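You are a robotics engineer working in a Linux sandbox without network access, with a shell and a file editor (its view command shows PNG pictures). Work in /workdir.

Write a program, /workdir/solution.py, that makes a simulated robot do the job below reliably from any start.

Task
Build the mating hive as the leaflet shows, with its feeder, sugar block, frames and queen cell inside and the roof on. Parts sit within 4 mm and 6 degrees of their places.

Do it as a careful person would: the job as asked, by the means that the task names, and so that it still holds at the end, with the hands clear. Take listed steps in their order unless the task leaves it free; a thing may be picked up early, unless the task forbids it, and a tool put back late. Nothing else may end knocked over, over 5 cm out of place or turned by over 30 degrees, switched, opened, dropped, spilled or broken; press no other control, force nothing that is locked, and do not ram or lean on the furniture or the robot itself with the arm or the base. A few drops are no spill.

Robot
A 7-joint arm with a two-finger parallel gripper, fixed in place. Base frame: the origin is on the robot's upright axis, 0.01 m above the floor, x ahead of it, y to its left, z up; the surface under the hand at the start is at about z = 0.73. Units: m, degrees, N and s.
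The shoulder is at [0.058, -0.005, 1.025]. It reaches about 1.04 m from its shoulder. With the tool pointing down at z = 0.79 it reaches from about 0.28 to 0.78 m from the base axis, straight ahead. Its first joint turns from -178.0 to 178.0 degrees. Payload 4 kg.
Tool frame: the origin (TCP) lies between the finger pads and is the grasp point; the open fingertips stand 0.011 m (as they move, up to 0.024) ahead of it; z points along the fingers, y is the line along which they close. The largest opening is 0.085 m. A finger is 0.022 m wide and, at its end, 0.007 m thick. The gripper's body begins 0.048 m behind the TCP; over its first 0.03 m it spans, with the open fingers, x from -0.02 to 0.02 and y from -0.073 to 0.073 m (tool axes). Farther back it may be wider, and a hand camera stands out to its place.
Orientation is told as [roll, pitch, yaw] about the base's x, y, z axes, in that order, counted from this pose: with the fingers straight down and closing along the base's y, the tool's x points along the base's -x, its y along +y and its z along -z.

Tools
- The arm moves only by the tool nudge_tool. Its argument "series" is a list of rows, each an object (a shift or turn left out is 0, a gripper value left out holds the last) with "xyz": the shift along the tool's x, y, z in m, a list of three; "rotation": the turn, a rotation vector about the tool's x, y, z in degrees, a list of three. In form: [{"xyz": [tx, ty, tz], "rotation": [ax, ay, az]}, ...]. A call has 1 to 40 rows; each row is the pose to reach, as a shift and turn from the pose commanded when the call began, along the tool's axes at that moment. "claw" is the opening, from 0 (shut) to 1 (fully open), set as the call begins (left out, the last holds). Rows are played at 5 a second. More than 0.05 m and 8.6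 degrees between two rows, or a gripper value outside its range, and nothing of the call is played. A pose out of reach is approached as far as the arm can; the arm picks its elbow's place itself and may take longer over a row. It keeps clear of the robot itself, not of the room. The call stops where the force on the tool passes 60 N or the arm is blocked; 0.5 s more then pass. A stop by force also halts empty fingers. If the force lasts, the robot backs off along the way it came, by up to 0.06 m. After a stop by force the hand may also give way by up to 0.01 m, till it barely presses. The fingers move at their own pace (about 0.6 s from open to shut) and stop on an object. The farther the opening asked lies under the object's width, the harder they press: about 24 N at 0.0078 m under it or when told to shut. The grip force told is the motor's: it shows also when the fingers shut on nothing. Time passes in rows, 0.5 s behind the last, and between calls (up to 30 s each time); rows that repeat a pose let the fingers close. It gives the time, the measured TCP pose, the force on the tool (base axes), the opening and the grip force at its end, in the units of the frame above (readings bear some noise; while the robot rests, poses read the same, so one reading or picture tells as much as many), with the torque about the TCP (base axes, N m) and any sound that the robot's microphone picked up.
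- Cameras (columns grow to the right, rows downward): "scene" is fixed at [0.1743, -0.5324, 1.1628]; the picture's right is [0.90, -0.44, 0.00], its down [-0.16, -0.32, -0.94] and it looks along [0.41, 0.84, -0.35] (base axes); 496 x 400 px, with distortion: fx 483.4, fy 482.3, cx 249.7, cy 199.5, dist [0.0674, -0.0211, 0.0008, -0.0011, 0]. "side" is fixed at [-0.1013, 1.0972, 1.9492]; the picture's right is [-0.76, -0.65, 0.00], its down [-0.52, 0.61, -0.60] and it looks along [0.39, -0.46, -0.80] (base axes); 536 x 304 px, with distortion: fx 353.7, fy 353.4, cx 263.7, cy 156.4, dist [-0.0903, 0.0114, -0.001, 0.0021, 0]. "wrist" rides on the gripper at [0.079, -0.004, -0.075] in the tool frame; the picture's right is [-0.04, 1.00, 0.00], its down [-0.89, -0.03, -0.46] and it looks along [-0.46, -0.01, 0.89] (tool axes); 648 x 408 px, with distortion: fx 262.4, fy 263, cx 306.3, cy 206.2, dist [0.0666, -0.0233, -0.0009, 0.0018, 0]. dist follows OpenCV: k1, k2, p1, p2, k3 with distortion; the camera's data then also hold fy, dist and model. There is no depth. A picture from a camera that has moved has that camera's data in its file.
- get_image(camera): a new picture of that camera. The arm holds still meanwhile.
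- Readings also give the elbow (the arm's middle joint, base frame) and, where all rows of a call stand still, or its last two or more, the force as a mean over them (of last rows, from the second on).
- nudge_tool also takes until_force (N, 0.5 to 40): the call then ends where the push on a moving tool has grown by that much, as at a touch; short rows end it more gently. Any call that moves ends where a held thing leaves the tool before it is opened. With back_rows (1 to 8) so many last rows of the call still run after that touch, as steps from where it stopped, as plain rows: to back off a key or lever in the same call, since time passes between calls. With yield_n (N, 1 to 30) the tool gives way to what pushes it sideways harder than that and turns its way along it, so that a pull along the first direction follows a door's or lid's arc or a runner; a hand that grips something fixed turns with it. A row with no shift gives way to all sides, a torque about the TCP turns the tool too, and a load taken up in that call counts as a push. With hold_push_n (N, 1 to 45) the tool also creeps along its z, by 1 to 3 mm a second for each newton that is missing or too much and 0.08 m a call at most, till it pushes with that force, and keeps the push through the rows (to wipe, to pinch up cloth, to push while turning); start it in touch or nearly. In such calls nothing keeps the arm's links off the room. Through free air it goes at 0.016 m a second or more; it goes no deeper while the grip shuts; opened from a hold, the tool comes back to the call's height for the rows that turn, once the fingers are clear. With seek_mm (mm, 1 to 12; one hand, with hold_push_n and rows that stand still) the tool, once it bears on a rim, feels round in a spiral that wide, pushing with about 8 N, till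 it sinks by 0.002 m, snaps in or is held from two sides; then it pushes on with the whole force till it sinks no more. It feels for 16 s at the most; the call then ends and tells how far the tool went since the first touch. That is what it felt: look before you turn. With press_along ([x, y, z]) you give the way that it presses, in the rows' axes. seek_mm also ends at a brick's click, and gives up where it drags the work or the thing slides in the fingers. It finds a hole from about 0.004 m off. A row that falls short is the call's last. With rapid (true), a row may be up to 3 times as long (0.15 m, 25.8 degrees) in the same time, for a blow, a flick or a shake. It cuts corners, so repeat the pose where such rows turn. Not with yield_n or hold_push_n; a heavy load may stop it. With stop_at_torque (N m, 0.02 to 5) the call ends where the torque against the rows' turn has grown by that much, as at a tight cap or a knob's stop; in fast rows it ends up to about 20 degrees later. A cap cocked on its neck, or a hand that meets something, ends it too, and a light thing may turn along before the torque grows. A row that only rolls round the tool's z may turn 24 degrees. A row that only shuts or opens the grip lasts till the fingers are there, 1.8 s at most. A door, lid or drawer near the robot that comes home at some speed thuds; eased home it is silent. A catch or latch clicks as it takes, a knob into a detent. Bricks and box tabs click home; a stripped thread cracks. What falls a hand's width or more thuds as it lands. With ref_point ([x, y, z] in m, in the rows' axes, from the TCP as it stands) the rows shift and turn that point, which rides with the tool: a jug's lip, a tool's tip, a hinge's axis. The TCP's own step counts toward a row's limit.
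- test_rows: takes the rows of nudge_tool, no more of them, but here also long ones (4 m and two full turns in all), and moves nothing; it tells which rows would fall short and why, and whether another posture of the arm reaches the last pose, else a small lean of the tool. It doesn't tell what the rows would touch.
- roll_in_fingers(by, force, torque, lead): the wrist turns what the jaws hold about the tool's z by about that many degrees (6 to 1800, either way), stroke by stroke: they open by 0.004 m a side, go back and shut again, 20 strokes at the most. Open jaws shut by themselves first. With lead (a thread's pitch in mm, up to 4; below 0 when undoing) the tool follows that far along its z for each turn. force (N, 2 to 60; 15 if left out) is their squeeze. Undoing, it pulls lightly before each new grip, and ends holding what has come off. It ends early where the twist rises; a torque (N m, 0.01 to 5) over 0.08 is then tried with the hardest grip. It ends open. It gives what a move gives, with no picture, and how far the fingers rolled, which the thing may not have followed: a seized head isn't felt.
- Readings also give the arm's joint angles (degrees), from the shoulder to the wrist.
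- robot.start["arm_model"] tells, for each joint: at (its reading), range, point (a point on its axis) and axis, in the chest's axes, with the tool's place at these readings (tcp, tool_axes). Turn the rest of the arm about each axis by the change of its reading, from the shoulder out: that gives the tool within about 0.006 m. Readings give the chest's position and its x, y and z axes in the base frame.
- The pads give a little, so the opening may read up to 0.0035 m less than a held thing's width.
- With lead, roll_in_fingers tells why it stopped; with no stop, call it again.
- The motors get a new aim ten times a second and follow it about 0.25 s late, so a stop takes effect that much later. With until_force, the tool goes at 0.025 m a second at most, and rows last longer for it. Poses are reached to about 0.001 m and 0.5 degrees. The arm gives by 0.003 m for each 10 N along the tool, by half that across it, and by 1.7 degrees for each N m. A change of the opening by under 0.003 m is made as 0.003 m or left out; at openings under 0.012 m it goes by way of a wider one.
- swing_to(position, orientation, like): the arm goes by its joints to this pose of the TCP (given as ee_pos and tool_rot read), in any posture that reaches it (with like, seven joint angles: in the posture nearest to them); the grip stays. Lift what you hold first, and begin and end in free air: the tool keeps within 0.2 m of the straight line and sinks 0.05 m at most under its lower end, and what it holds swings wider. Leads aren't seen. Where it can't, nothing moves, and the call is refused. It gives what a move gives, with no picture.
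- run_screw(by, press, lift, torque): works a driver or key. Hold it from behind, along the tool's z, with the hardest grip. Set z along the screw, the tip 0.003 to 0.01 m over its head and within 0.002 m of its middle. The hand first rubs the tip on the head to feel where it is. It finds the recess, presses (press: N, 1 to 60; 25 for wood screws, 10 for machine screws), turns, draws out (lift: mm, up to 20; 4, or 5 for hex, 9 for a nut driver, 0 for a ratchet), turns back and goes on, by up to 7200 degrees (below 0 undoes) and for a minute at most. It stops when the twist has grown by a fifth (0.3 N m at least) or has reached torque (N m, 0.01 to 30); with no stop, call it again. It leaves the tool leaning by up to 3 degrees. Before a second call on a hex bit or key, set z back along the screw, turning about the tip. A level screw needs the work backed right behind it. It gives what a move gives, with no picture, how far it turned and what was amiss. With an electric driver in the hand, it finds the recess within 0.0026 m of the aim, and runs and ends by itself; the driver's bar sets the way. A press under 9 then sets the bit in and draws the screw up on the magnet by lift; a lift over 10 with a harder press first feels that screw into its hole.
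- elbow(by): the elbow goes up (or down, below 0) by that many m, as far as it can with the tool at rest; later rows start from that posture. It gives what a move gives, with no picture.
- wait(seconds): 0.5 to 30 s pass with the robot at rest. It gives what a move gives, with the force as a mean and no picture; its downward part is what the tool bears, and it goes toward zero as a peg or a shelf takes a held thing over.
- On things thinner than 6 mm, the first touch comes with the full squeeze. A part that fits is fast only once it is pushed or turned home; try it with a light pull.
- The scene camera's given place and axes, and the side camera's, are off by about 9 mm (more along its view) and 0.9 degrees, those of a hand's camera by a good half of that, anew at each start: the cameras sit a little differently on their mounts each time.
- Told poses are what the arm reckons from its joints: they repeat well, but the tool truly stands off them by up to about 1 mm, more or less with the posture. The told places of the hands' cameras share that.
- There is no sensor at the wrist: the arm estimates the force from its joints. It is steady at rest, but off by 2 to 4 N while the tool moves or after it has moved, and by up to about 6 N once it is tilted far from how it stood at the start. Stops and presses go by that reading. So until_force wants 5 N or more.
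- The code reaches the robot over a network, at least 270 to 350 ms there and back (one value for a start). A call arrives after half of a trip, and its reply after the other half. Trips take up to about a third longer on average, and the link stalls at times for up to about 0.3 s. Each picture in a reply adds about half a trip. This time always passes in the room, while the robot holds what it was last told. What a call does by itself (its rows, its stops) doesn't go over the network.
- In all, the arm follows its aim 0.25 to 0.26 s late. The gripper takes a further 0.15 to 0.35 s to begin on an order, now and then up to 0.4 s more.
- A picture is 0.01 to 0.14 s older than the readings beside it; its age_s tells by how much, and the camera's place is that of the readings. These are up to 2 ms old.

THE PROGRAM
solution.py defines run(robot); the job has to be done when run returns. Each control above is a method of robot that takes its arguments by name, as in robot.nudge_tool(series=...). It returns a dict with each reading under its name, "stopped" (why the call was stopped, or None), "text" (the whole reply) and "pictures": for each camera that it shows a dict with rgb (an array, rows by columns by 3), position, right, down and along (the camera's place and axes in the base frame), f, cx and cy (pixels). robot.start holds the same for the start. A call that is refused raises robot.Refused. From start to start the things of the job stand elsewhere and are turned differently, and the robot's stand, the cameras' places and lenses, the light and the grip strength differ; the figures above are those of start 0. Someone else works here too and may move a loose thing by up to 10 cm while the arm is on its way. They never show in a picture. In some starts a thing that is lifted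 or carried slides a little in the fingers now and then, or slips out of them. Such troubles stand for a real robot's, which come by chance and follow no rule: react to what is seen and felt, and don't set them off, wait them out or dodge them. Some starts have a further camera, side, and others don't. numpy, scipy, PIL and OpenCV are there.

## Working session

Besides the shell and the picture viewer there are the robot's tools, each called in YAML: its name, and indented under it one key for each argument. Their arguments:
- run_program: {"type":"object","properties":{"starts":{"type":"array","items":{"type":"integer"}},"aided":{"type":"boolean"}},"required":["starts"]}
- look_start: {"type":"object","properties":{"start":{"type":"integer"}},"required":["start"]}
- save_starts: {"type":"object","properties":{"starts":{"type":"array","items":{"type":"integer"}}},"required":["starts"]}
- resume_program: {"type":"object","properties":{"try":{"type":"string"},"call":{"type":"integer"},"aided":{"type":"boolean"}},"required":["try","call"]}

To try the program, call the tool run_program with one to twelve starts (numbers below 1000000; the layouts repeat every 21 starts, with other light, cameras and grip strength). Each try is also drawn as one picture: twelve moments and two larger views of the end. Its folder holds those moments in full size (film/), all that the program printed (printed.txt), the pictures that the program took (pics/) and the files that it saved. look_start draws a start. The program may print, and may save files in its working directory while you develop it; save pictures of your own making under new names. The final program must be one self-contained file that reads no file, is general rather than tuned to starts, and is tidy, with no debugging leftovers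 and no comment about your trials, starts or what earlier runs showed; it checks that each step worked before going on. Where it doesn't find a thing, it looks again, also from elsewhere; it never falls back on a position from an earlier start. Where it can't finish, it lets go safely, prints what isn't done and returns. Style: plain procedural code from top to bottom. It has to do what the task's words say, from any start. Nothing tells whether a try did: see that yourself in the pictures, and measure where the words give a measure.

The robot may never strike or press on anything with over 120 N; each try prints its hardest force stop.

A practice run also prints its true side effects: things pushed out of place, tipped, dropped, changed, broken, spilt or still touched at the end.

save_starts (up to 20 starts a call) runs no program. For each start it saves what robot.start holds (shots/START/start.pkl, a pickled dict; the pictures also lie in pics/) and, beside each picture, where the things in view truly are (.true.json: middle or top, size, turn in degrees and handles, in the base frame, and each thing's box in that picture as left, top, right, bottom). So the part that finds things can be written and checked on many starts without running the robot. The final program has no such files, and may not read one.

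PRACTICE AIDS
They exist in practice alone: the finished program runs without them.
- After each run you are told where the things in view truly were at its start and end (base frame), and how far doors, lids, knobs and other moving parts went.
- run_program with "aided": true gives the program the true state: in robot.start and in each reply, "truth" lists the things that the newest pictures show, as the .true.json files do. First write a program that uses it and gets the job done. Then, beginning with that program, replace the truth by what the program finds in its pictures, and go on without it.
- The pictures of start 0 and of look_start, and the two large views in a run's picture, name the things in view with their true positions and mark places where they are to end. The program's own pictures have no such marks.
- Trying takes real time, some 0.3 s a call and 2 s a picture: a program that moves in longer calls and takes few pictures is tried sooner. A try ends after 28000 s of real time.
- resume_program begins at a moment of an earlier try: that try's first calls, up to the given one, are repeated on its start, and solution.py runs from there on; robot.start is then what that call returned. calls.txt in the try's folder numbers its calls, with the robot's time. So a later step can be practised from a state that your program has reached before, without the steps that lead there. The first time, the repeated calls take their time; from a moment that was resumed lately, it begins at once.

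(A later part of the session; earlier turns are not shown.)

```bash
cd /workdir; cat src/c_vision.py
```

```text
# ---------------------------------------------------------------- edges of the shapes

def block_edges(b):
    """Points along a block's edges, one to a row: point, direction, both faces' normals, rounding."""
    rows, axes, half, side = [], np.eye(3), b["half"], -1 if b["hole"] else 1
    for along in range(2 if b["hole"] else 3):
        i, j = [k for k in range(3) if k != along]
        rounding, cut = (b["corner"], b["rim"]) if along == 2 else (b["rim"], b["corner"])
        count = int(2 * (half[along] - cut) / (3 * MM))
        for t, p, q in grid((np.arange(count) + 0.5) / max(count, 1) * 2 - 1, [1, -1], [1, -1]):
            point = axes[along] * t * (half[along] - cut) + p * half[i] * axes[i] + q * half[j] * axes[j]
            rows.append(np.r_[point, axes[along], side * p * axes[i], q * axes[j], rounding])
    count = int(b["corner"] * np.pi / 2 / (1.5 * MM))
    for t, q in grid((np.arange(4 * count * (count > 1)) + 0.5) / max(count, 1) * np.pi / 2, [1, -1]):
        out = np.array([np.cos(t), np.sin(t), 0])
        point = np.sign(out) * (half - b["corner"]) + out * b["corner"] + q * half[2] * UP
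        rows.append(np.r_[point, np.cross(UP, out), side * out, q * UP, b["rim"]])
    rows = np.array(rows)
    rows[:, :3] += b["middle"]
    return rows[rows[:, 11] > 0] if b["hole"] else rows


def inside(shape, points):
    hit = np.zeros(len(points), bool)
    for b in solid(shape):
        out, corner = np.abs(points - b["middle"]) - b["half"], b["corner"] * (b["corner"] > 2 * MM)
        hit |= (out < 1e-9).all(1) & (size(np.maximum(out[:, :2] + corner, 0)) <= corner + 1e-9)
    return hit


@functools.cache
def outline(kind):
    """The edges of a whole shape: the outer ones, and the inner ones where one block stands on another."""
    shape = SHAPES[kind]
    parts = [block_edges(b) for b in shape]
    owner = np.repeat(np.arange(len(shape)), [len(p) for p in parts])
    point, along, a, b, rounding = np.split(np.concatenate(parts), [3, 6, 9, 12], axis=1)
    both, beside, beyond = (inside(shape, point + 0.1 * MM * way) for way in (a + b, a - b, b - a))
    hole = np.array([s["hole"] for s in shape])[owner]
    inner = both & beyond & ~beside & ~hole
    keep = inner | hole | ~(both | beside | beyond)
    b[inner], rounding[inner] = -b[inner], 0
    colour = np.array([s["colour"] or "" for s in shape])[owner]
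    edges = dict(point=point, along=along, a=a, b=b, rounding=rounding, inner=inner, colour=colour)
    return {name: values[keep] for name, values in edges.items()}


def top_edges(edges, T):
    """Which edges bound a coloured face that looks up, and the way out of that face at each."""
    a, b = edges["a"] @ T[:3, :3].T, edges["b"] @ T[:3, :3].T
    top = (np.maximum(a[:, 2], b[:, 2]) > 0.4) & ~edges["inner"] & (edges["colour"] != "")
    return top, np.where(a[:, 2:] > b[:, 2:], b, a)


def hidden(shape, T, eye, points):
    """Which of these points a shape at pose T hides from the eye."""
    eye, points, hit = put(inv(T), eye), put(inv(T), points), np.zeros(len(points), bool)
    slope = 1 / (eye - points + 1e-12)
    for b in solid(shape):
        half = b["half"] - 0.3 * (b["rim"] + b["corner"] * (1 - UP))
        first, second = (b["middle"] - half - points) * slope, (b["middle"] + half - points) * slope
        enter, leave = np.minimum(first, second).max(1), np.maximum(first, second).min(1)
        hit |= (enter < leave) & (leave > 0) & (enter < 1)
    return hit


# ---------------------------------------------------------------- edges in a picture

WAYS = 12
COLOURS = {  # ranges of hue, saturation and value
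    "wood": (10, 62, 0.08, 0.68, 0.24, 1), "brown": (8, 55, 0.25, 0.8, 0.07, 0.75),
    "brick": (-5, 40, 0.25, 0.78, 0.18, 0.75), "orange": (10, 43, 0.5, 1, 0.3, 1),
    "yellow": (36, 70, 0.35, 1, 0.5, 1), "green": (90, 165, 0.14, 1, 0.12, 1),
    "blue": (195, 245, 0.22, 1, 0.2, 1), "red": (-20, 17, 0.5, 1, 0.25, 1),
    "white": (-60, 300, 0, 0.25, 0.5, 1), "grey": (-60, 300, 0, 0.25, 0.25, 0.9)}


def camera_pose(shot):
    axes = np.array([shot["right"], shot["down"], shot["along"]], float).T
    return pose(shot["position"], Rotation.from_matrix(axes).as_matrix())


def picture_edges(image, valid):
    """Edge points to a fraction of a pixel, with the angle of each one's normal."""
    smooth = cv2.GaussianBlur(image, (0, 0), 0.6)
    dx, dy = (cv2.Scharr(smooth, cv2.CV_32F, k, 1 - k) / 32 for k in (1, 0))
    xx, yy, xy = dot(dx, dx), dot(dy, dy), dot(dx, dy)
    strength = np.sqrt((xx + yy + np.hypot(xx - yy, 2 * xy)) / 2)
    cosine, sine = (cv2.GaussianBlur(m, (0, 0), 1.0) for m in (xx - yy, 2 * xy))
    least = np.maximum(0.2 * cv2.dilate(strength, np.ones((5, 5))),
                       np.maximum(2.5 + 0.02 * smooth.mean(2), 2.5 * np.percentile(strength, 30)))
    v, u = np.nonzero(valid & (strength > least))
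    du = (cosine[v, u] > 0).astype(int)
    before, here, after = (strength[v + k * (1 - du), u + k * du] for k in (-1, 0, 1))
    shift = 0.5 * (before - after) / np.minimum(before - 2 * here + after, -1e-6)
    peak = (here >= before) & (here > after)
    return (np.c_[u + shift * du, v + shift * (1 - du)][peak],
            np.arctan2(sine[v, u], cosine[v, u])[peak] / 2 % np.pi)


def colour_maps(image):
    hsv = cv2.cvtColor(np.clip(image / 255, 0, 1), cv2.COLOR_RGB2HSV)
    hsv[..., 0] = (hsv[..., 0] + 60) % 360 - 60
    return {name: cv2.inRange(hsv, limits[::2], limits[1::2]) > 0 for name, limits in COLOURS.items()}


def edge_keys(pixels, angles):
    return np.c_[pixels, 2 * np.cos(2 * angles), 2 * np.sin(2 * angles)]


def make_view(shot, width):
    """A picture of the hand's camera without its distortion, with its edges and the distances to them."""
    rows, columns = shot["rgb"].shape[:2]
    lens = np.array([[shot["f"], 0, shot["cx"] - 0.5], [0, shot.get("fy", shot["f"]), shot["cy"] - 0.5], [0, 0, 1]])
    maps = cv2.initUndistortRectifyMap(lens, np.array(shot.get("dist", [0] * 5), float), None, lens,
                                       (columns, rows), cv2.CV_32FC1)
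    image = cv2.remap(shot["rgb"].astype(np.float32), *maps, cv2.INTER_CUBIC, borderMode=cv2.BORDER_REPLICATE)
    valid = cv2.erode(cv2.remap(np.ones((rows, columns), np.uint8), *maps, cv2.INTER_NEAREST),
                      np.ones((7, 7)), borderValue=0) > 0
    pixels, angles = picture_edges(image, valid)
    distance = np.empty((WAYS, rows, columns), np.uint8)
    for k in range(WAYS):
        u, v = np.rint(pixels[np.cos(2 * (angles - np.pi * k / WAYS)) > np.cos(1.8 * np.pi / WAYS)]).astype(int).T
        free = np.ones((rows, columns), np.uint8)
        free[v, u] = 0
        distance[k] = np.minimum(8 * cv2.distanceTransform(free, cv2.DIST_L2, 5), 255)
    return dict(told=camera_pose(shot), width=width, lens=lens, valid=valid, pixels=pixels, angles=angles,
                tree=cKDTree(edge_keys(pixels, angles)), distance=distance, colours=colour_maps(image))


def eye_of(view):
    return view["told"] @ NOW["eye fix"]


def tool_of(view):
    return view["told"] @ inv(NOW["mount"])


def project(view, points):
    seen = put(inv(eye_of(view)), points) @ view["lens"].T
    return seen[:, :2] / np.maximum(seen[:, 2:], 1e-6)


def look_up(image, pixels):
    """The values of an image at these pixels, 0 outside it."""
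    u, v = np.rint(np.clip(pixels, -1, 1e4)).astype(int).T
    rows, columns = image.shape
    return image[v % rows, u % columns] * ((u >= 0) & (u < columns) & (v >= 0) & (v < rows))


# ---------------------------------------------------------------- fitting a shape to pictures

def sight(view, kind, T, others):
    """The edge points of a thing at pose T that this view should show, and how they move with the pose."""
    edges, eye = outline(kind), eye_of(view)
    a, b, along = (edges[name] @ T[:3, :3].T for name in ("a", "b", "along"))
    core = put(T, edges["point"]) - edges["rounding"] * (a + b)
    toward = unit(eye[:3, 3] - core)
    facing = np.c_[dot(a, toward), dot(b, toward)]
    border = facing.prod(1) < 0
    out = unit(np.cross(along, toward))
    out = np.where(border[:, None], out * np.sign(dot(out, a + b))[:, None], unit(a + b))
    points = core + edges["rounding"] * out
    pixels = project(view, points)
    shown = np.where(edges["inner"], facing.min(1), facing.max(1)) > 0
    shown &= (border | (edges["rounding"][:, 0] < 1.8 * MM)) & (size(np.cross(along, toward)) > 0.15)
    index = np.flatnonzero(shown & look_up(view["valid"], pixels) & (dot(toward, eye[:3, 2]) < -0.2))
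    blockers = [(hand_shape(view["width"])[:-1], tool_of(view)), (SHAPES[kind], T)]
    for shape, place in blockers + [(SHAPES[o["kind"]], o["pose"]) for o in others]:
        index = index[~hidden(shape, place, eye[:3, 3], points[index] + 0.3 * MM * out[index])]
    points, pixels = points[index], pixels[index]
    rates = np.stack([project(view, points + 1e-5 * e) - pixels for e in np.eye(3)], -1) / 1e-5
    tangent = dot(rates, along[index, None])
    normal = unit(tangent) @ [[0, 1], [-1, 0]]
    weight = np.where(border, 1.0, np.where(edges["inner"], 0.3, 0.5))[index] * np.minimum(size(tangent) / 1500, 1)
    top, outward = top_edges(edges, T)
    within = project(view, points - (edges["rounding"][index] + 2.2 * MM) * outward[index])
    colour = np.where(top, edges["colour"], "")[index]
    paint = [look_up(view["colours"][name], within[colour == name]) for name in set(colour) - {""}]
    return dict(view=view, points=points, pixels=pixels, normal=normal, weight=weight,
                angle=np.arctan2(normal[:, 1], normal[:, 0]) % np.pi,
                rates=np.concatenate([rates, np.cross((points - T[:3, 3])[:, None], rates)], -1),
                paint=np.concatenate(paint + [[]]))


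def best_step(sights, spans):
    """Of all steps within ± the rows of `spans`, the one that brings most edge points onto edges."""
    counts = [21 if span.any() else 1 for span in spans]
    steps = grid(*[np.linspace(-1, 1, n) for n in counts]).astype(np.float32)
    score = -0.02 * size(steps) * sum(s["weight"].sum() for s in sights)
    for s in sights:
        every = 1 + len(s["weight"]) * len(sights) // 400
        moves = (s["rates"][::every] @ spans.T).astype(np.float32)
        blur = 8 * np.maximum(0.8, np.abs(dot(moves.swapaxes(1, 2), s["normal"][::every, None])).max(1) / 16)
        maps = s["view"]["distance"]
        u, v = (np.clip(steps @ moves[:, k].T + np.float32(s["pixels"][::every, k] + 0.5), 0,
                        maps.shape[2 - k] - 1).astype(np.int32) for k in (0, 1))
        far = maps[np.rint(s["angle"][::every] / np.pi * WAYS).astype(int) % WAYS, v, u] / np.float32(blur)
        score = score + every * (1 / (1 + far * far)) @ s["weight"][::every]
    return steps[np.argmax(score)] @ spans


def misses(s, pixels):
    """How far across each expected edge the nearest like edge lies in the picture (px)."""
    view = s["view"]
    far, nearest = view["tree"].query(edge_keys(pixels, s["angle"]), distance_upper_bound=3.5)
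    nearest = np.minimum(nearest, len(view["pixels"]) - 1)
    alike = np.isfinite(far) & (np.cos(2 * (view["angles"][nearest] - s["angle"])) > np.cos(36 * DEG))
    return np.where(alike, dot(view["pixels"][nearest] - pixels, s["normal"]), 9.0)


def crowded(s):
    """Edge points with a parallel edge so close by that the picture runs the two together."""
    i, j = cKDTree(s["pixels"]).query_pairs(6, output_type="ndarray").T
    apart = np.abs(dot(s["pixels"][i] - s["pixels"][j], s["normal"][i]))
    close = (np.abs(dot(s["normal"][i], s["normal"][j])) > 0.997) & (apart > 0.4) & (apart < 2.6)
    return np.isin(np.arange(len(s["pixels"])), np.r_[i[close], j[close]])


def fit(views, kind, T, others, spans, doubt):
    """The pose near T at which a thing agrees best with the views.

    `spans` holds the three steps within which it is sought, `doubt` the covariance of T's error."""
    first, trust = T, np.linalg.inv(doubt)
    for scale in (1.0, 0.3):
        T = nudged(T, best_step([sight(view, kind, T, others) for view in views], spans * scale))
    for limits in ((1.6, 1.2, 1.2), (1.0, 0.7, 0.7, 0.7)):
        sights, seen_at = [sight(view, kind, T, others) for view in views], T
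        weights = [s["weight"] * np.where(crowded(s), 0.1, 1) for s in sights]
        for limit in limits:
            knowledge, pull, agreed = trust.copy(), trust @ gap(T, first), 0.0
            for s, weight in zip(sights, weights):
                miss = misses(s, project(s["view"], put(T @ inv(seen_at), s["points"])))
                rates = dot(s["rates"].swapaxes(1, 2), s["normal"][:, None])
                weight = 2 * weight / (1 + (miss / limit) ** 2) ** 2 * (miss < 9)
                knowledge += rates.T @ (rates * weight[:, None])
                pull += rates.T @ (weight * miss)
                agreed += s["weight"] @ (np.abs(miss) < 1.0)
            T = nudged(T, np.linalg.solve(knowledge, pull))
    expected = sum(s["weight"].sum() for s in sights)
    paint = np.concatenate([s["paint"] for s in sights])
    return dict(pose=T, doubt=np.linalg.inv(knowledge), support=agreed / (expected + 1), expected=expected,
                paint=(paint.sum() + 1) / (len(paint) + 1))


def spread(shift, height, tilt, turn):
    return np.diag(np.square([shift, shift, height, tilt * DEG, tilt * DEG, turn * DEG]))


def level_spans(kind, within):
    """Steps of a thing over the table that move none of its points much farther than `within`."""
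    radius = size(outline(kind)["point"][:, :2]).max()
    return np.diag([within, within, 0, 0, 0, min(within / radius, 12 * DEG) * (kind not in ROUND)])[[0, 1, 5]]


def hand_eye(views, places):
    """The true mount of the camera, from one thing's poses in several views; also its pose and the worst miss."""
    fix, T = NOW["eye fix"], places[0]
    seen = [inv(eye_of(view)) @ place for view, place in zip(views, places)]
    scale = np.array([0.5 * MM] * 3 + [0.1 * DEG] * 3)

    def errors(x):
        moved = nudged(fix, x[:6])
        return np.concatenate([gap(nudged(T, x[6:]), view["told"] @ moved @ C) / scale
                               for view, C in zip(views, seen)] + [gap(np.eye(4), moved) / scale / 8])

    for _ in range(3):
        left = errors(np.zeros(12))
        step = np.linalg.lstsq(np.array([left - errors(1e-5 * e) for e in np.eye(12)]).T / 1e-5, left, rcond=None)[0]
        fix, T = nudged(fix, step[:6]), nudged(T, step[6:])
    return fix, T, np.abs(errors(np.zeros(12))[:-6]).max()


# ---------------------------------------------------------------- searching a picture for a shape

CELL = 3 * MM
HEADINGS = 24


def on_level(view, pixels, z):
    """Where the rays through these pixels meet the level plane at height z."""
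    eye = eye_of(view)
    rays = np.c_[pixels, np.ones(len(pixels))] @ np.linalg.inv(view["lens"]).T @ eye[:3, :3].T
    return eye[:3, 3] + rays * ((z - eye[2, 3]) / np.minimum(rays[:, 2], -1e-3))[:, None]


def level_edges(view, colour, z, origin, count):
    """Maps of the plane at height z, one for each heading: how near a border of this colour faces that way."""
    maps = np.zeros((HEADINGS, count, count), np.uint16)
    normal = np.c_[np.cos(view["angles"]), np.sin(view["angles"])]
    for side in (1, -1):
        ours = look_up(view["colours"][colour], view["pixels"] - 1.8 * side * normal)
        pixels, out = view["pixels"][ours], side * normal[ours]
        points = on_level(view, pixels, z)
        along = on_level(view, pixels + out @ [[0, 1], [-1, 0]], z) - points
        heading = (np.arctan2(along[:, 1], along[:, 0]) / (2 * np.pi) + 0.25) * HEADINGS
        cells = np.rint((points[:, :2] - origin) / CELL)
        keep = ((cells >= 0) & (cells < count)).all(1)
        for offset in (0, 1):
            maps[(np.floor(heading[keep]).astype(int) + offset) % HEADINGS, *cells[keep].astype(int).T] = 1
    return [m + cv2.dilate(m, np.ones((3, 3))) + cv2.dilate(m, np.ones((5, 5))) for m in maps]


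def search(view, kind, rest, within, count):
    """The likeliest poses of a thing that lies like `rest`, with any yaw and within a square around it."""
    edges = outline(kind)
    top, outward = top_edges(edges, rest)
    index = np.flatnonzero(top & (np.abs(edges["along"] @ rest[2, :3]) < 0.1))
    index = index[::1 + len(index) // 110]
    points, heading = edges["point"][index] @ rest[:3, :3].T, np.arctan2(outward[index, 1], outward[index, 0])
    radius = size(points[:, :2]).max()
    half, rim = int(within / CELL), int(radius / CELL) + 2
    levels = [(colour, round(z / CELL) * CELL) for colour, z in zip(edges["colour"][index], points[:, 2])]
    maps = {level: level_edges(view, level[0], rest[2, 3] + level[1], rest[:2, 3] - (half + rim) * CELL,
                               2 * (half + rim) + 1) for level in set(levels)}
    turns = symmetries(kind, rest)
    yaws = np.arange(0, 2 * np.pi / turns, min(1.5 * CELL / radius, 12 * DEG))
    best = np.zeros((2, 2 * half + 1, 2 * half + 1), np.uint16)
    best_yaw = np.zeros(best.shape)
    for yaw in yaws:
        cells = np.rint(points @ spin([0, 0, yaw]).T / CELL).astype(int) + rim
        ways = np.rint((heading + yaw) / (2 * np.pi) * HEADINGS).astype(int) % HEADINGS
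        score = np.zeros(best.shape[1:], np.uint16)
        for level, way, (i, j, _) in zip(levels, ways, cells):
            score += maps[level][way][i:i + len(score), j:j + len(score)]
        side = int(yaw >= np.pi)
        best_yaw[side][score > best[side]] = yaw
        np.maximum(best[side], score, out=best[side])
    found = []
    for _ in range(count):
        side, i, j = np.unravel_index(np.argmax(best), best.shape)
        step = np.array([(i - half) * CELL, (j - half) * CELL, 0, 0, 0, best_yaw[side, i, j]])
        found.append((best[side, i, j] / (3 * len(index)), nudged(rest, step)))
        best[side, max(i - 5, 0):i + 6, max(j - 5, 0):j + 6] = 0
    return found


def symmetries(kind, T):
    """In how many yaws a thing that lies like T looks the same."""
    if kind in ROUND:
        return 36 if T[2, 2] > 0.9 else 1
    return 2 if kind not in ONE_WAY and T[2, 2] > 0.9 else 1
```

```bash
cd /workdir; cat src/d_motion.py dev.py vt.py fake.py ex3.py
```

```text
# ---------------------------------------------------------------- the arm

SHOULDER = np.array([0.06, 0.0, 1.025])
UPPER_ARM, FOREARM, HAND = 0.4208, 0.3143, 0.3095
FULL_OPENING = 0.085
NOW = {}


class Trouble(Exception):
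    """A step didn't work out."""


def posture(T):
    """With the elbow up: the distance from shoulder to wrist, and the wrist's twist, bend and roll."""
    reach = T[..., :3, 3] - HAND * T[..., :3, 2] - SHOULDER
    stretch, ahead, aside = size(reach), unit(reach), unit(np.cross(UP, reach))
    level = np.clip((stretch ** 2 + FOREARM ** 2 - UPPER_ARM ** 2) / (2 * stretch * FOREARM), -1, 1)[..., None]
    forearm = ahead * level + np.cross(aside, ahead) * np.sqrt(1 - level ** 2)
    hinge = unit(np.cross(forearm, T[..., :3, 2]))
    return (stretch, np.arccos(np.clip(dot(hinge, aside), -1, 1)),
            np.arccos(np.clip(dot(forearm, T[..., :3, 2]), -1, 1)),
            np.arctan2(dot(hinge, T[..., :3, 0]), -dot(hinge, T[..., :3, 1])))


def strain(T):
    """0 where the arm is at ease with this tool pose, above 1 where it can't take it."""
    stretch, twist, bend, roll = posture(T)
    return np.max([0 * stretch, (stretch - 0.68) / 0.042, (0.42 - stretch) / 0.08, (twist / DEG - 70) / 40,
                   (bend / DEG - 100) / 16, (35 - bend / DEG) / 17, (np.abs(roll) / DEG - 135) / 33], axis=0)


def polar(T):
    out = T[:2, 3] - SHOULDER[:2]
    return np.array([np.arctan2(out[1], out[0]), size(out), T[2, 3]])


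def from_polar(bearing, radius, height):
    return np.array([SHOULDER[0] + radius * np.cos(bearing), SHOULDER[1] + radius * np.sin(bearing), height])


def note(reply):
    axes = Rotation.from_euler("xyz", reply["tool_rot"], degrees=True).as_matrix() @ FINGERS_DOWN
    NOW.update(tool=pose(reply["ee_pos"], axes), width=reply["gripper_width"],
               force=np.array(reply["wrist_force"]), stopped=reply["stopped"])


def play(robot, poses, **options):
    """One call of the arm through these tool poses; keeps track of the pose that is commanded."""
    start = NOW["aim"]
    steps = [inv(start) @ T for T in poses]
    note(robot.nudge_tool(series=[dict(xyz=T[:3, 3].tolist(), rotation=(turn_of(T) / DEG).tolist())
                                  for T in steps], **options))
    if not NOW["stopped"]:
        NOW["aim"] = poses[-1]
    elif "row's line" in NOW["stopped"]:
        way = gap(start, poses[-1])
        NOW["aim"] = nudged(start, way * dot(gap(start, NOW["tool"])[:3], way[:3]) / max(dot(way[:3], way[:3]), 1e-9))
    else:
        NOW["aim"] = NOW["tool"]
    return not NOW["stopped"]


def glide(robot, poses, pace=0.03, turn=6.0, **options):
    """Go through these tool poses, by `pace` metres and `turn` degrees a row at most; False if stopped."""
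    poses = [NOW["aim"]] + list(poses)
    legs = [gap(A, B) for A, B in zip(poses, poses[1:])]
    marks = np.r_[0, np.cumsum([max(size(g[:3]) / pace, size(g[3:]) / DEG / turn, 1e-6) for g in legs])]
    calls = int(marks[-1] // 37) + 1
    for call in range(calls):
        length = marks[-1] / calls
        speeds = np.ones(int(np.ceil(length)))
        if pace > 0.005 and length > 2:
            speeds = np.r_[0.4, speeds[1:], 0.6, 0.25]
        rows = []
        for mark in length * (call + np.cumsum(speeds) / speeds.sum()):
            k = min(np.searchsorted(marks, mark), len(legs)) - 1
            rows.append(nudged(poses[k], legs[k] * (mark - marks[k]) / (marks[k + 1] - marks[k])))
        if not play(robot, rows, **options):
            return False
    return True


def set_opening(robot, width):
    play(robot, [NOW["aim"]], claw=float(np.clip(width / FULL_OPENING, 0, 1)))


def within_reach(T, radius=None):
    """T, moved toward or away from the robot to the nearest place to `radius` that is easy to reach."""
    bearing, own, height = polar(T)
    radii = np.r_[own if radius is None else radius, np.arange(0.25, 0.95, 0.01)]
    options = np.array([pose(from_polar(bearing, r, height), T[:3, :3]) for r in radii])
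    return options[np.argmin(np.abs(radii - radii[0]) + 2 * np.maximum(strain(options) - 0.8, 0))]


def swings(A, B):
    """The ways of swinging round the robot from A to B that the wrist allows, the shortest first."""
    change = B[:3, :3] @ A[:3, :3].T
    tip = turn_of(spin([0, 0, -yaw_of(change)]) @ change)
    for yaw in sorted(yaw_of(change) + np.array([0, -2, 2]) * np.pi, key=abs):
        count = 2 + int(max(abs(yaw) / (8 * DEG), size(tip) / (8 * DEG), size(gap(A, B)[:3]) / 0.04))
        way = np.array([within_reach(pose(from_polar(*(polar(A) + t * (polar(B) - polar(A)))),
                                          spin([0, 0, t * yaw]) @ spin(t * tip) @ A[:3, :3]))
                        for t in np.linspace(0, 1, count)])
        if strain(way[1:-1]).max(initial=0) < 1.15 and np.abs(np.diff(posture(way)[3])).max() < 1:
            yield list(way)


def straightened(T):
    axis = np.cross(T[:3, 2], -UP)
    return pose(T[:3, 3], spin(unit(axis) * np.arccos(np.clip(-T[2, 2], -1, 1))) @ T[:3, :3])


import pickle as _pickle, time as _time
_run = run
class _Log:
    def __init__(s, robot):
        s._r = robot; s.Refused = robot.Refused; s.start = robot.start; s.log = [('start', {}, s._slim(robot.start), None)]
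    def _slim(s, r):
        r = dict(r); r['pictures'] = {k: {a: b for a, b in p.items() if a != 'rgb'} for k, p in r.get('pictures', {}).items()}; return r
    def __getattr__(s, name):
        def call(**kw):
            r = getattr(s._r, name)(**kw); s.log.append((name, kw, s._slim(r), dict(tool=NOW.get('tool'), width=NOW.get('width'), tag=NOW.get('tag')))); return r
        return call
def run(robot):
    L = _Log(robot); t0 = _time.time()
    try: _run(L)
    finally:
        _pickle.dump(L.log, open('log.pkl', 'wb')); print('real', round(_time.time() - t0), 'cpu', round(_time.process_time()), 'pictures', sum(l[0] == 'get_image' for l in L.log))
import os; os.environ['OMP_NUM_THREADS']='1'; os.environ['OPENBLAS_NUM_THREADS']='1'
import glob, pickle, sys, time, tl
for _f in sorted(glob.glob('/workdir/src/*.py')): exec(compile(open(_f).read(),_f,'exec'))
np.set_printoptions(precision=2,suppress=True,linewidth=170)
KIND={'hive floor':'floor','notched hive wall':'side wall','entrance wall':'entrance wall','end wall':'end wall','comb frame':'frame','queen excluder':'excluder','hive feeder':'feeder','sugar block':'sugar block','inner cover':'cover','queen cell':'queen cell','feed hole bung':'bung','hive roof':'roof','plug block':'plug block','hive parts stand':'stand','leaflet':'leaflet'}
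def loadrun(d,build=True):
    L=pickle.load(open(d+'/log.pkl','rb')); files=sorted(glob.glob(d+'/pics/*_wrist.png')); st=L[0][2]; V=[]
    tool=pose(st['ee_pos'],Rotation.from_euler('xyz',st['tool_rot'],degrees=True).as_matrix()@FINGERS_DOWN)
    NOW['mount']=inv(tool)@camera_pose(st['pictures']['wrist']); NOW['eye fix']=np.eye(4)
    G=[l for l in L if l[0]=='get_image' and 'wrist' in l[2]['pictures']]; files=files[len(files)-len(G):]
    for f,(n,kw,r,x) in zip(files,G):
        shot=dict(r['pictures']['wrist'],file=f,tag=x['tag'],truth=r.get('truth'),width=x['width']); V.append(getview(shot) if build else shot)
    return L,V
def getview(shot):
    shot=dict(shot,rgb=cv2.imread(shot['file'])[:,:,::-1].copy()); v=make_view(shot,shot['width']); v.update(shot=shot,tag=shot['tag'],truth=shot['truth']); return v
def truethings(lists):
    T={}
    for l in lists:
        for t in l or []:
            if t['name'] in KIND:
                k=KIND[t['name']]; P=upright(np.r_[t['centre'][:2],t['foot_top_z'][0]],t['yaw']*DEG)
                if k=='floor': P=P@pose([0.016,0,0])
                T[k,round(t['centre'][0],2),round(t['centre'][1],2)]=dict(kind=k,pose=P,t=t)
    return list(T.values())
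def undist(v):
    s=v['shot']; return cv2.undistort(s['rgb'],v['lens'],np.array(s['dist'],float))[:,:,::-1]
def draw(v,things,z=2,edges=False):
    I=cv2.resize(np.clip(undist(v)*1.15,0,255).astype(np.uint8),None,fx=z,fy=z,interpolation=cv2.INTER_CUBIC)
    if edges:
        for p in v['pixels']: I[int((p[1]+.5)*z),int((p[0]+.5)*z)]=(0,255,255)
    for t in things:
        s=sight(v,t['kind'],t['pose'],[o for o in things if o is not t]); m=misses(s,s['pixels'])
        for p,e in zip(s['pixels'],m): cv2.circle(I,tuple(((p+0.5)*z*8-4).astype(int)),5,(0,255,0) if abs(e)<1 else (255,0,255),-1,cv2.LINE_AA,3)
    return I
K6=np.array([1e3,1e3,1e3,57.3,57.3,57.3])
import tl, numpy as np
from scipy.spatial.transform import Rotation as Rot
class Fake:
    class Refused(Exception): pass
    def __init__(s,i,G):
        s.start=tl.start(i); s.G=G; s.i=i; s.T=G['pose'](s.start['ee_pos'],Rot.from_euler('xyz',s.start['tool_rot'],degrees=True).as_matrix()@G['FINGERS_DOWN']); s.rows=0; s.worst=0; s.low=9
    def nudge_tool(s,series,**kw):
        G=s.G; P=[s.T]+[s.T@G['pose'](r['xyz'],Rot.from_rotvec(r['rotation'],degrees=True).as_matrix()) for r in series]; assert len(series)<=40
        for A,B in zip(P,P[1:]):
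            g=G['gap'](A,B); assert np.linalg.norm(g[:3])<=0.05 and np.degrees(np.linalg.norm(g[3:]))<=8.6,g
        s.T=P[-1]; s.rows+=len(series); s.worst=max(s.worst,G['strain'](np.array(P[3:]+P[-1:])).max()); s.low=min(s.low,min(p[2,3] for p in P))
        return dict(ee_pos=s.T[:3,3],tool_rot=Rot.from_matrix(s.T[:3,:3]@G['FINGERS_DOWN']).as_euler('xyz',degrees=True),gripper_width=0.085,wrist_force=[0,0,0],stopped=None)
    def get_image(s,camera): return dict(truth=tl.truth(s.i))
def viewpoint(target, distance, roll, lean, sway=0, lift=12):
    bearing = polar(pose(target))[0]
    axes = spin([0, 0, bearing]) @ spin([sway * DEG, -lean * DEG, 0]) @ spin([0, 0, np.pi + roll * DEG]) @ FINGERS_DOWN
    camera = pose(axes=axes) @ NOW["eye"]
    return pose(target - distance * camera[:3, :3] @ [0, -np.sin(lift * DEG), np.cos(lift * DEG)] - camera[:3, 3], axes)
def go(robot,T):
    A=NOW['aim']; a=within_reach(straightened(A)); b=within_reach(straightened(T))
    h=1.0; a=within_reach(raised(a,max(0,h-a[2,3]))); b=within_reach(raised(b,max(0,h-b[2,3])))
    way=next(swings(A,T),None) if size(gap(A,T)[3:])<1 else None
    glide(robot,(way or next(swings(a,b)))+[T],0.04,8)
def run(robot):
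    note(robot.start); NOW['aim']=NOW['tool']; w=robot.start['pictures']['wrist']
    NOW['eye']=inv(NOW['tool'])@pose(w['position'],Rotation.from_matrix(np.array([w['right'],w['down'],w['along']]).T).as_matrix())
    s=robot.start['pictures']['scene']; c=np.array(s['position'])+np.array(s['along'])*(0.8-s['position'][2])/s['along'][2]
    b0=polar(pose(c))[0]; sg=1 if polar(NOW['tool'])[0]<b0 else -1; fl=None
    for k in range(-2,3):
        go(robot,viewpoint(from_polar(b0+sg*k*26*DEG,0.68,0.74),0.42,0,24,0,8)); NOW['tag']='survey'
        for t in robot.get_image(camera='wrist')['truth']:
            if t['name']=='hive floor': fl=t
    c=np.array(fl['centre'])
    P=grid(np.arange(-130,131,26),np.arange(0,46,9),[-24,-12,0,12,24]); P=P[size(P[:,1:])<44]; C=np.array([viewpoint(c,0.27,*p) for p in P]); ok=(strain(C)<0.7)&(C[:,2,3]>0.95); P,C=P[ok],C[ok]
    pick=[int(np.argmin(P[:,0]+P[:,1]))]; W=P*[0.3,1,1]
    while len(pick)<5: pick.append(int(np.argmax(size(W[:,None]-W[pick]).min(1))))
    for k in sorted(pick):
        T=C[k]; go(robot,T); NOW['tag']='calib'; robot.get_image(camera='wrist'); print(P[k],T[2,3].round(2),(gap(T,NOW['tool'])*[1e3,1e3,1e3,57,57,57]).round(1))
```

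```bash
cd /workdir; cat t1.py t2.py tl.py kin.py; sed -n 1,20p runs/009_start0/printed.txt; cat shots/0/pics/000_scene.true.json | head -c 5000
```

```text
exec(open('vt.py').read())
OUT={}; COL={}
for st in (0,1,3,4,5,6,7,9,11,13):
    L,V=loadrun(f'runs/009_start{st}'); th=truethings([v['truth'] for v in V]); fl=[t for t in th if t['kind']=='floor'][0]
    C=[v for v in V if v['tag']=='calib']; T=fl['pose']
    for rnd in range(2):
        P=[]; S=[]
        for v in C:
            r=max((fit([v],'floor',shifted(T,dz*eye_of(v)[:3,2]),[],level_spans('floor',0.012),spread(0.01,0.006,1,2)) for dz in ((-0.016,-0.008,0,0.008,0.016) if rnd==0 else (0,))),key=lambda r:r['support']); P.append(r['pose']); S.append(r['support'])
        fix,T,worst=hand_eye(C,P); NOW['eye fix']=fix
    print(st,np.array(S),'fix',gap(np.eye(4),fix)*K6,'floor err',gap(fl['pose'],T)*K6,'worst %.1f'%worst)
    dz=T[2,3]-fl['pose'][2,3]; row=[]
    for t in th:
        if t['kind']=='leaflet': print(t['t'])
    th=[t for t in th if t['kind']!='leaflet']
    for t in th:
        r=fit(V[:5],t['kind'],raised(t['pose'],dz),[o for o in th if o is not t],level_spans(t['kind'],0.004),spread(0.01,0.0007,0.1,3)); row.append('%s %.2f/%d %.1f'%(t['kind'][:5],r['support'],r['expected'],size(gap(t['pose'],r['pose'])[:2])*1e3)); t['pose']=r['pose']
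        for v in V:
            px,nm=sight(v,t['kind'],t['pose'],[o for o in th if o is not t])['paint']
            c=np.stack([look_up(v['colours'][...,k],px) for k in range(3)],1)
            for n in set(nm):
                if (nm==n).sum()>10: COL.setdefault((t['kind'],n),[]).append(np.median(c[nm==n],0))
    print('   ',' | '.join(row))
    OUT[st]=(fix,T,th)
pickle.dump(OUT,open('cal.pkl','wb'))
for k,c in COL.items():
    c=np.clip(np.array(c,np.float32),0,255); h=cv2.cvtColor(c[None]/255,cv2.COLOR_RGB2HSV)[0]; h[:,0]=(h[:,0]+60)%360-60
    print(k,len(c),'H',np.percentile(h[:,0],[2,50,98]).round(),'S',np.percentile(h[:,1],[2,50,98]),'V',np.percentile(h[:,2],[2,50,98]))
exec(open('vt.py').read())
CAL=pickle.load(open('cal.pkl','rb'))
for st in (0,1,6,9,11):
    L,V=loadrun(f'runs/009_start{st}'); fix,T,th=CAL[st]; NOW['eye fix']=fix
    lf=[t for t in truethings([v['truth'] for v in V]) if t['kind']=='leaflet'][0]
    P=lf['pose']@pose([0,-0.0965+0.07,0.1325],spin([62*DEG,0,0]))
    r=fit(V,'leaflet',P,th,np.diag([.012,.012,0,0,0,0.03])[[0,1,5]],spread(0.01,0.01,3,3)); D=inv(lf['pose'])@r['pose']; print(st,r['support'],r['paint'],r['expected'],D[:3,3]*1e3,turn_of(D)/DEG)
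    if st==6: tl.sheet([draw(V[k],th+[dict(kind='leaflet',pose=r['pose'])],1.2) for k in (2,3,6,8)],2,'v/a.png')
    if st in (0,11):
      for k in dict.fromkeys(t['kind'] for t in th):
        t0=time.time(); ts=[t for t in th if t['kind']==k]; out=[]
        for v in V[:5]:
            c=on_level(v,np.array([[324,170.]]),T[2,3])[0]; c[2]=ts[0]['pose'][2,3]
            for sc,Q in search(v,k,pose(c),0.36,3):
                e=min(ts,key=lambda t:size(gap(t['pose'],Q)[:2])); g=gap(e['pose'],Q); n=symmetries(k,Q); y=(g[5]/DEG+180/n)%(360/n)-180/n
                out.append((sc,size(g[:2])*1e3,y))
        print('  ',k,'%.1fs'%(time.time()-t0),' '.join('%.2f(%d,%d)'%o for o in sorted(out)[::-1][:8]))
import cv2, numpy as np, pickle, json, glob, os, sys
def sheet(files, cols, out, scale=1.0, labels=None):
    ims=[cv2.imread(f) if isinstance(f,str) else f for f in files]
    ims=[cv2.resize(i,None,fx=scale,fy=scale,interpolation=cv2.INTER_CUBIC) for i in ims]
    h=max(i.shape[0] for i in ims); w=max(i.shape[1] for i in ims)
    rows=(len(ims)+cols-1)//cols
    S=np.zeros((rows*h,cols*w,3),np.uint8)
    for k,i in enumerate(ims):
        r,c=divmod(k,cols); S[r*h:r*h+i.shape[0],c*w:c*w+i.shape[1]]=i
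        cv2.putText(S,str(labels[k] if labels else k),(c*w+4,r*h+18),0,0.6,(0,0,255),2)
    cv2.imwrite(out,S)
def cam_R(p):
    R=np.array([p['right'],p['down'],p['along']],float)
    U,_,V=np.linalg.svd(R); return U@V
def proj(p,X):
    X=np.atleast_2d(X); c=(X-np.array(p['position']))@cam_R(p).T
    x=c[:,0]/c[:,2]; y=c[:,1]/c[:,2]; k1,k2,p1,p2,k3=p['dist']; r=x*x+y*y
    g=1+k1*r+k2*r*r+k3*r**3
    return np.c_[p['f']*(x*g+2*p1*x*y+p2*(r+2*x*x))+p['cx'], p['fy']*(y*g+p1*(r+2*y*y)+2*p2*x*y)+p['cy']]
def ray(p,uv):
    K=np.array([[p['f'],0,p['cx']],[0,p['fy'],p['cy']],[0,0,1]])
    n=cv2.undistortPointsIter(np.array(uv,float).reshape(-1,1,2),K,np.array(p['dist'],float),None,None,(3,50,1e-9)).reshape(-1,2)
    return np.c_[n,np.ones(len(n))]@cam_R(p)
def onz(p,uv,z):
    d=ray(p,uv); o=np.array(p['position']); return o+d*((z-o[2])/d[:,2])[:,None]
def load(f):
    p=json.load(open(f.replace('.png','.json'))); p['rgb']=cv2.imread(f)[:,:,::-1].copy(); return p
def start(i): return pickle.load(open(f'shots/{i}/start.pkl','rb'))
def truth(i):
    T={}
    for c in ('scene','wrist','side'):
        f=f'shots/{i}/pics/000_{c}.true.json'
        if os.path.exists(f):
            for t in json.load(open(f))['things']: T[(t['name'],tuple(t['centre']))]=t
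    return list(T.values())
import numpy as np
from scipy.spatial.transform import Rotation as Rot
def rodr(a,t):
    K=np.array([[0,-a[2],a[1]],[a[2],0,-a[0]],[-a[1],a[0],0]])
    return np.eye(3)+np.sin(t)*K+(1-np.cos(t))*K@K
class Arm:
    def __init__(s,st):
        m=st['arm_model']; s.at=np.radians(m['at']); s.lim=np.radians(m['range'])
        C=np.array(st['chest axes']).T; o=np.array(st['chest position'])
        s.P=np.array(m['point'])@C.T+o; s.A=np.array(m['axis'])@C.T; s.A/=np.linalg.norm(s.A,axis=1)[:,None]
        s.t=C@np.array(m['tcp'])+o; s.R=C@np.array(m['tool_axes']).T
    def fk(s,q):
        R=np.eye(3); t=np.zeros(3); P=[];A=[]
        for i in range(7):
            P.append(R@s.P[i]+t); A.append(R@s.A[i])
            r=rodr(s.A[i],q[i]-s.at[i]); t=t+R@(s.P[i]-r@s.P[i]); R=R@r
        return R@s.t+t,R@s.R,np.array(P),np.array(A)
    def ik(s,p,R,q,it=60):
        q=np.array(q,float)
        for k in range(it):
            t,Rt,P,A=s.fk(q)
            e=np.r_[p-t,0.3*Rot.from_matrix(R@Rt.T).as_rotvec()]
            J=np.r_[np.cross(A,t-P).T,0.3*A.T]
            if np.linalg.norm(e)<2e-4 and k>8: return q
            Ji=J.T@np.linalg.inv(J@J.T+1e-4*np.eye(6))
            g=np.zeros(7); g[2]=-0.3*q[2] if k<it-20 else 0
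            d=Ji@e+(np.eye(7)-Ji@J)@g
            q=np.clip(q+d*min(1,0.4/np.abs(d).max()),s.lim[:,0],s.lim[:,1])
        return None
[-130    9  -24] 0.95 [ 0.8 -0.   0.3  0.1  0.2 -0.2]
[-130   27   12] 0.95 [ 0.8  0.2  1.3  0.  -0.1 -0.1]
[-52   9  24] 0.96 [ 0.3 -0.2  0.4 -0.2  0.1 -0.2]
[ 52  18 -24] 0.95 [ 0.  -0.2  0.5  0.1  0.  -0.1]
[130   9  24] 0.96 [ 0.3 -0.7  0.4  0.   0.1  0.1]
real 32 cpu 1 pictures 10
{"time_s": 0.0, "things": [{"name": "hive floor", "centre": [0.53, 0.476, 0.791], "size": [0.268, 0.146, 0.122], "yaw": -89.0, "tilt": 0, "foot_top_z": [0.73, 0.852], "box": [154, 147, 254, 237]}, {"name": "notched hive wall", "centre": [0.728, 0.09, 0.788], "size": [0.191, 0.009, 0.1], "yaw": 114.0, "tilt": 0, "foot_top_z": [0.738, 0.838], "box": [330, 196, 435, 277]}, {"name": "notched hive wall", "centre": [0.769, 0.109, 0.788], "size": [0.191, 0.009, 0.1], "yaw": 114.0, "tilt": 0, "foot_top_z": [0.738, 0.838], "box": [343, 190, 445, 267]}, {"name": "entrance wall", "centre": [0.619, 0.063, 0.788], "size": [0.009, 0.101, 0.1], "yaw": 114.0, "tilt": 0, "foot_top_z": [0.738, 0.838], "box": [316, 216, 355, 291]}, {"name": "end wall", "centre": [0.586, 0.136, 0.788], "size": [0.009, 0.101, 0.1], "yaw": 114.0, "tilt": 0, "foot_top_z": [0.738, 0.838], "box": [276, 205, 315, 275]}, {"name": "comb frame", "centre": [0.603, 0.099, 0.782], "size": [0.018, 0.129, 0.088], "yaw": 114.0, "tilt": 0, "foot_top_z": [0.738, 0.826], "box": [289, 214, 340, 285]}, {"name": "comb frame", "centre": [0.636, 0.026, 0.782], "size": [0.018, 0.129, 0.088], "yaw": 114.0, "tilt": 0, "foot_top_z": [0.738, 0.826], "box": [333, 225, 382, 302]}, {"name": "comb frame", "centre": [0.668, -0.046, 0.782], "size": [0.018, 0.129, 0.088], "yaw": 114.0, "tilt": 0, "foot_top_z": [0.738, 0.826], "box":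 [382, 238, 431, 321]}, {"name": "queen excluder", "centre": [0.652, -0.01, 0.782], "size": [0.012, 0.129, 0.088], "yaw": 114.0, "tilt": 0, "foot_top_z": [0.738, 0.826], "box": [358, 232, 404, 310]}, {"name": "hive feeder", "centre": [0.347, 0.539, 0.759], "size": [0.047, 0.085, 0.058], "yaw": -75.0, "tilt": 0, "foot_top_z": [0.73, 0.788], "box": [92, 185, 137, 221]}, {"name": "sugar block", "centre": [0.662, 0.258, 0.766], "size": [0.037, 0.072, 0.072], "yaw": 103.0, "tilt": 0, "foot_top_z": [0.73, 0.802], "box": [279, 197, 316, 223]}, {"name": "inner cover", "centre": [0.399, -0.005, 0.741], "size": [0.218, 0.128, 0.022], "yaw": -77.0, "tilt": 0, "foot_top_z": [0.73, 0.752], "box": [153, 291, 320, 401]}, {"name": "queen cell", "centre": [0.325, 0.349, 0.751], "size": [0.021, 0.021, 0.042], "yaw": -125.0, "tilt": 0, "foot_top_z": [0.73, 0.772], "box": [117, 229, 129, 250]}, {"name": "feed hole bung", "centre": [0.359, 0.242, 0.768], "size": [0.034, 0.034, 0.02], "yaw": 13.0, "tilt": 0, "foot_top_z": [0.758, 0.778], "box": [145, 242, 165, 258]}, {"name": "hive roof", "centre": [0.424, 0.788, 0.763], "size": [0.249, 0.159, 0.065], "yaw": -142.0, "tilt": 0, "foot_top_z": [0.73, 0.795], "box": [70, 152, 176, 192]}, {"name": "hive parts stand", "centre": [0.673, 0.065, 0.745], "size": [0.244, 0.25, 0.03], "yaw": -66.0, "tilt": 0, "foot_top_z": [0.73, 0.76], "box": [260, 255, 456, 338]}]}
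```

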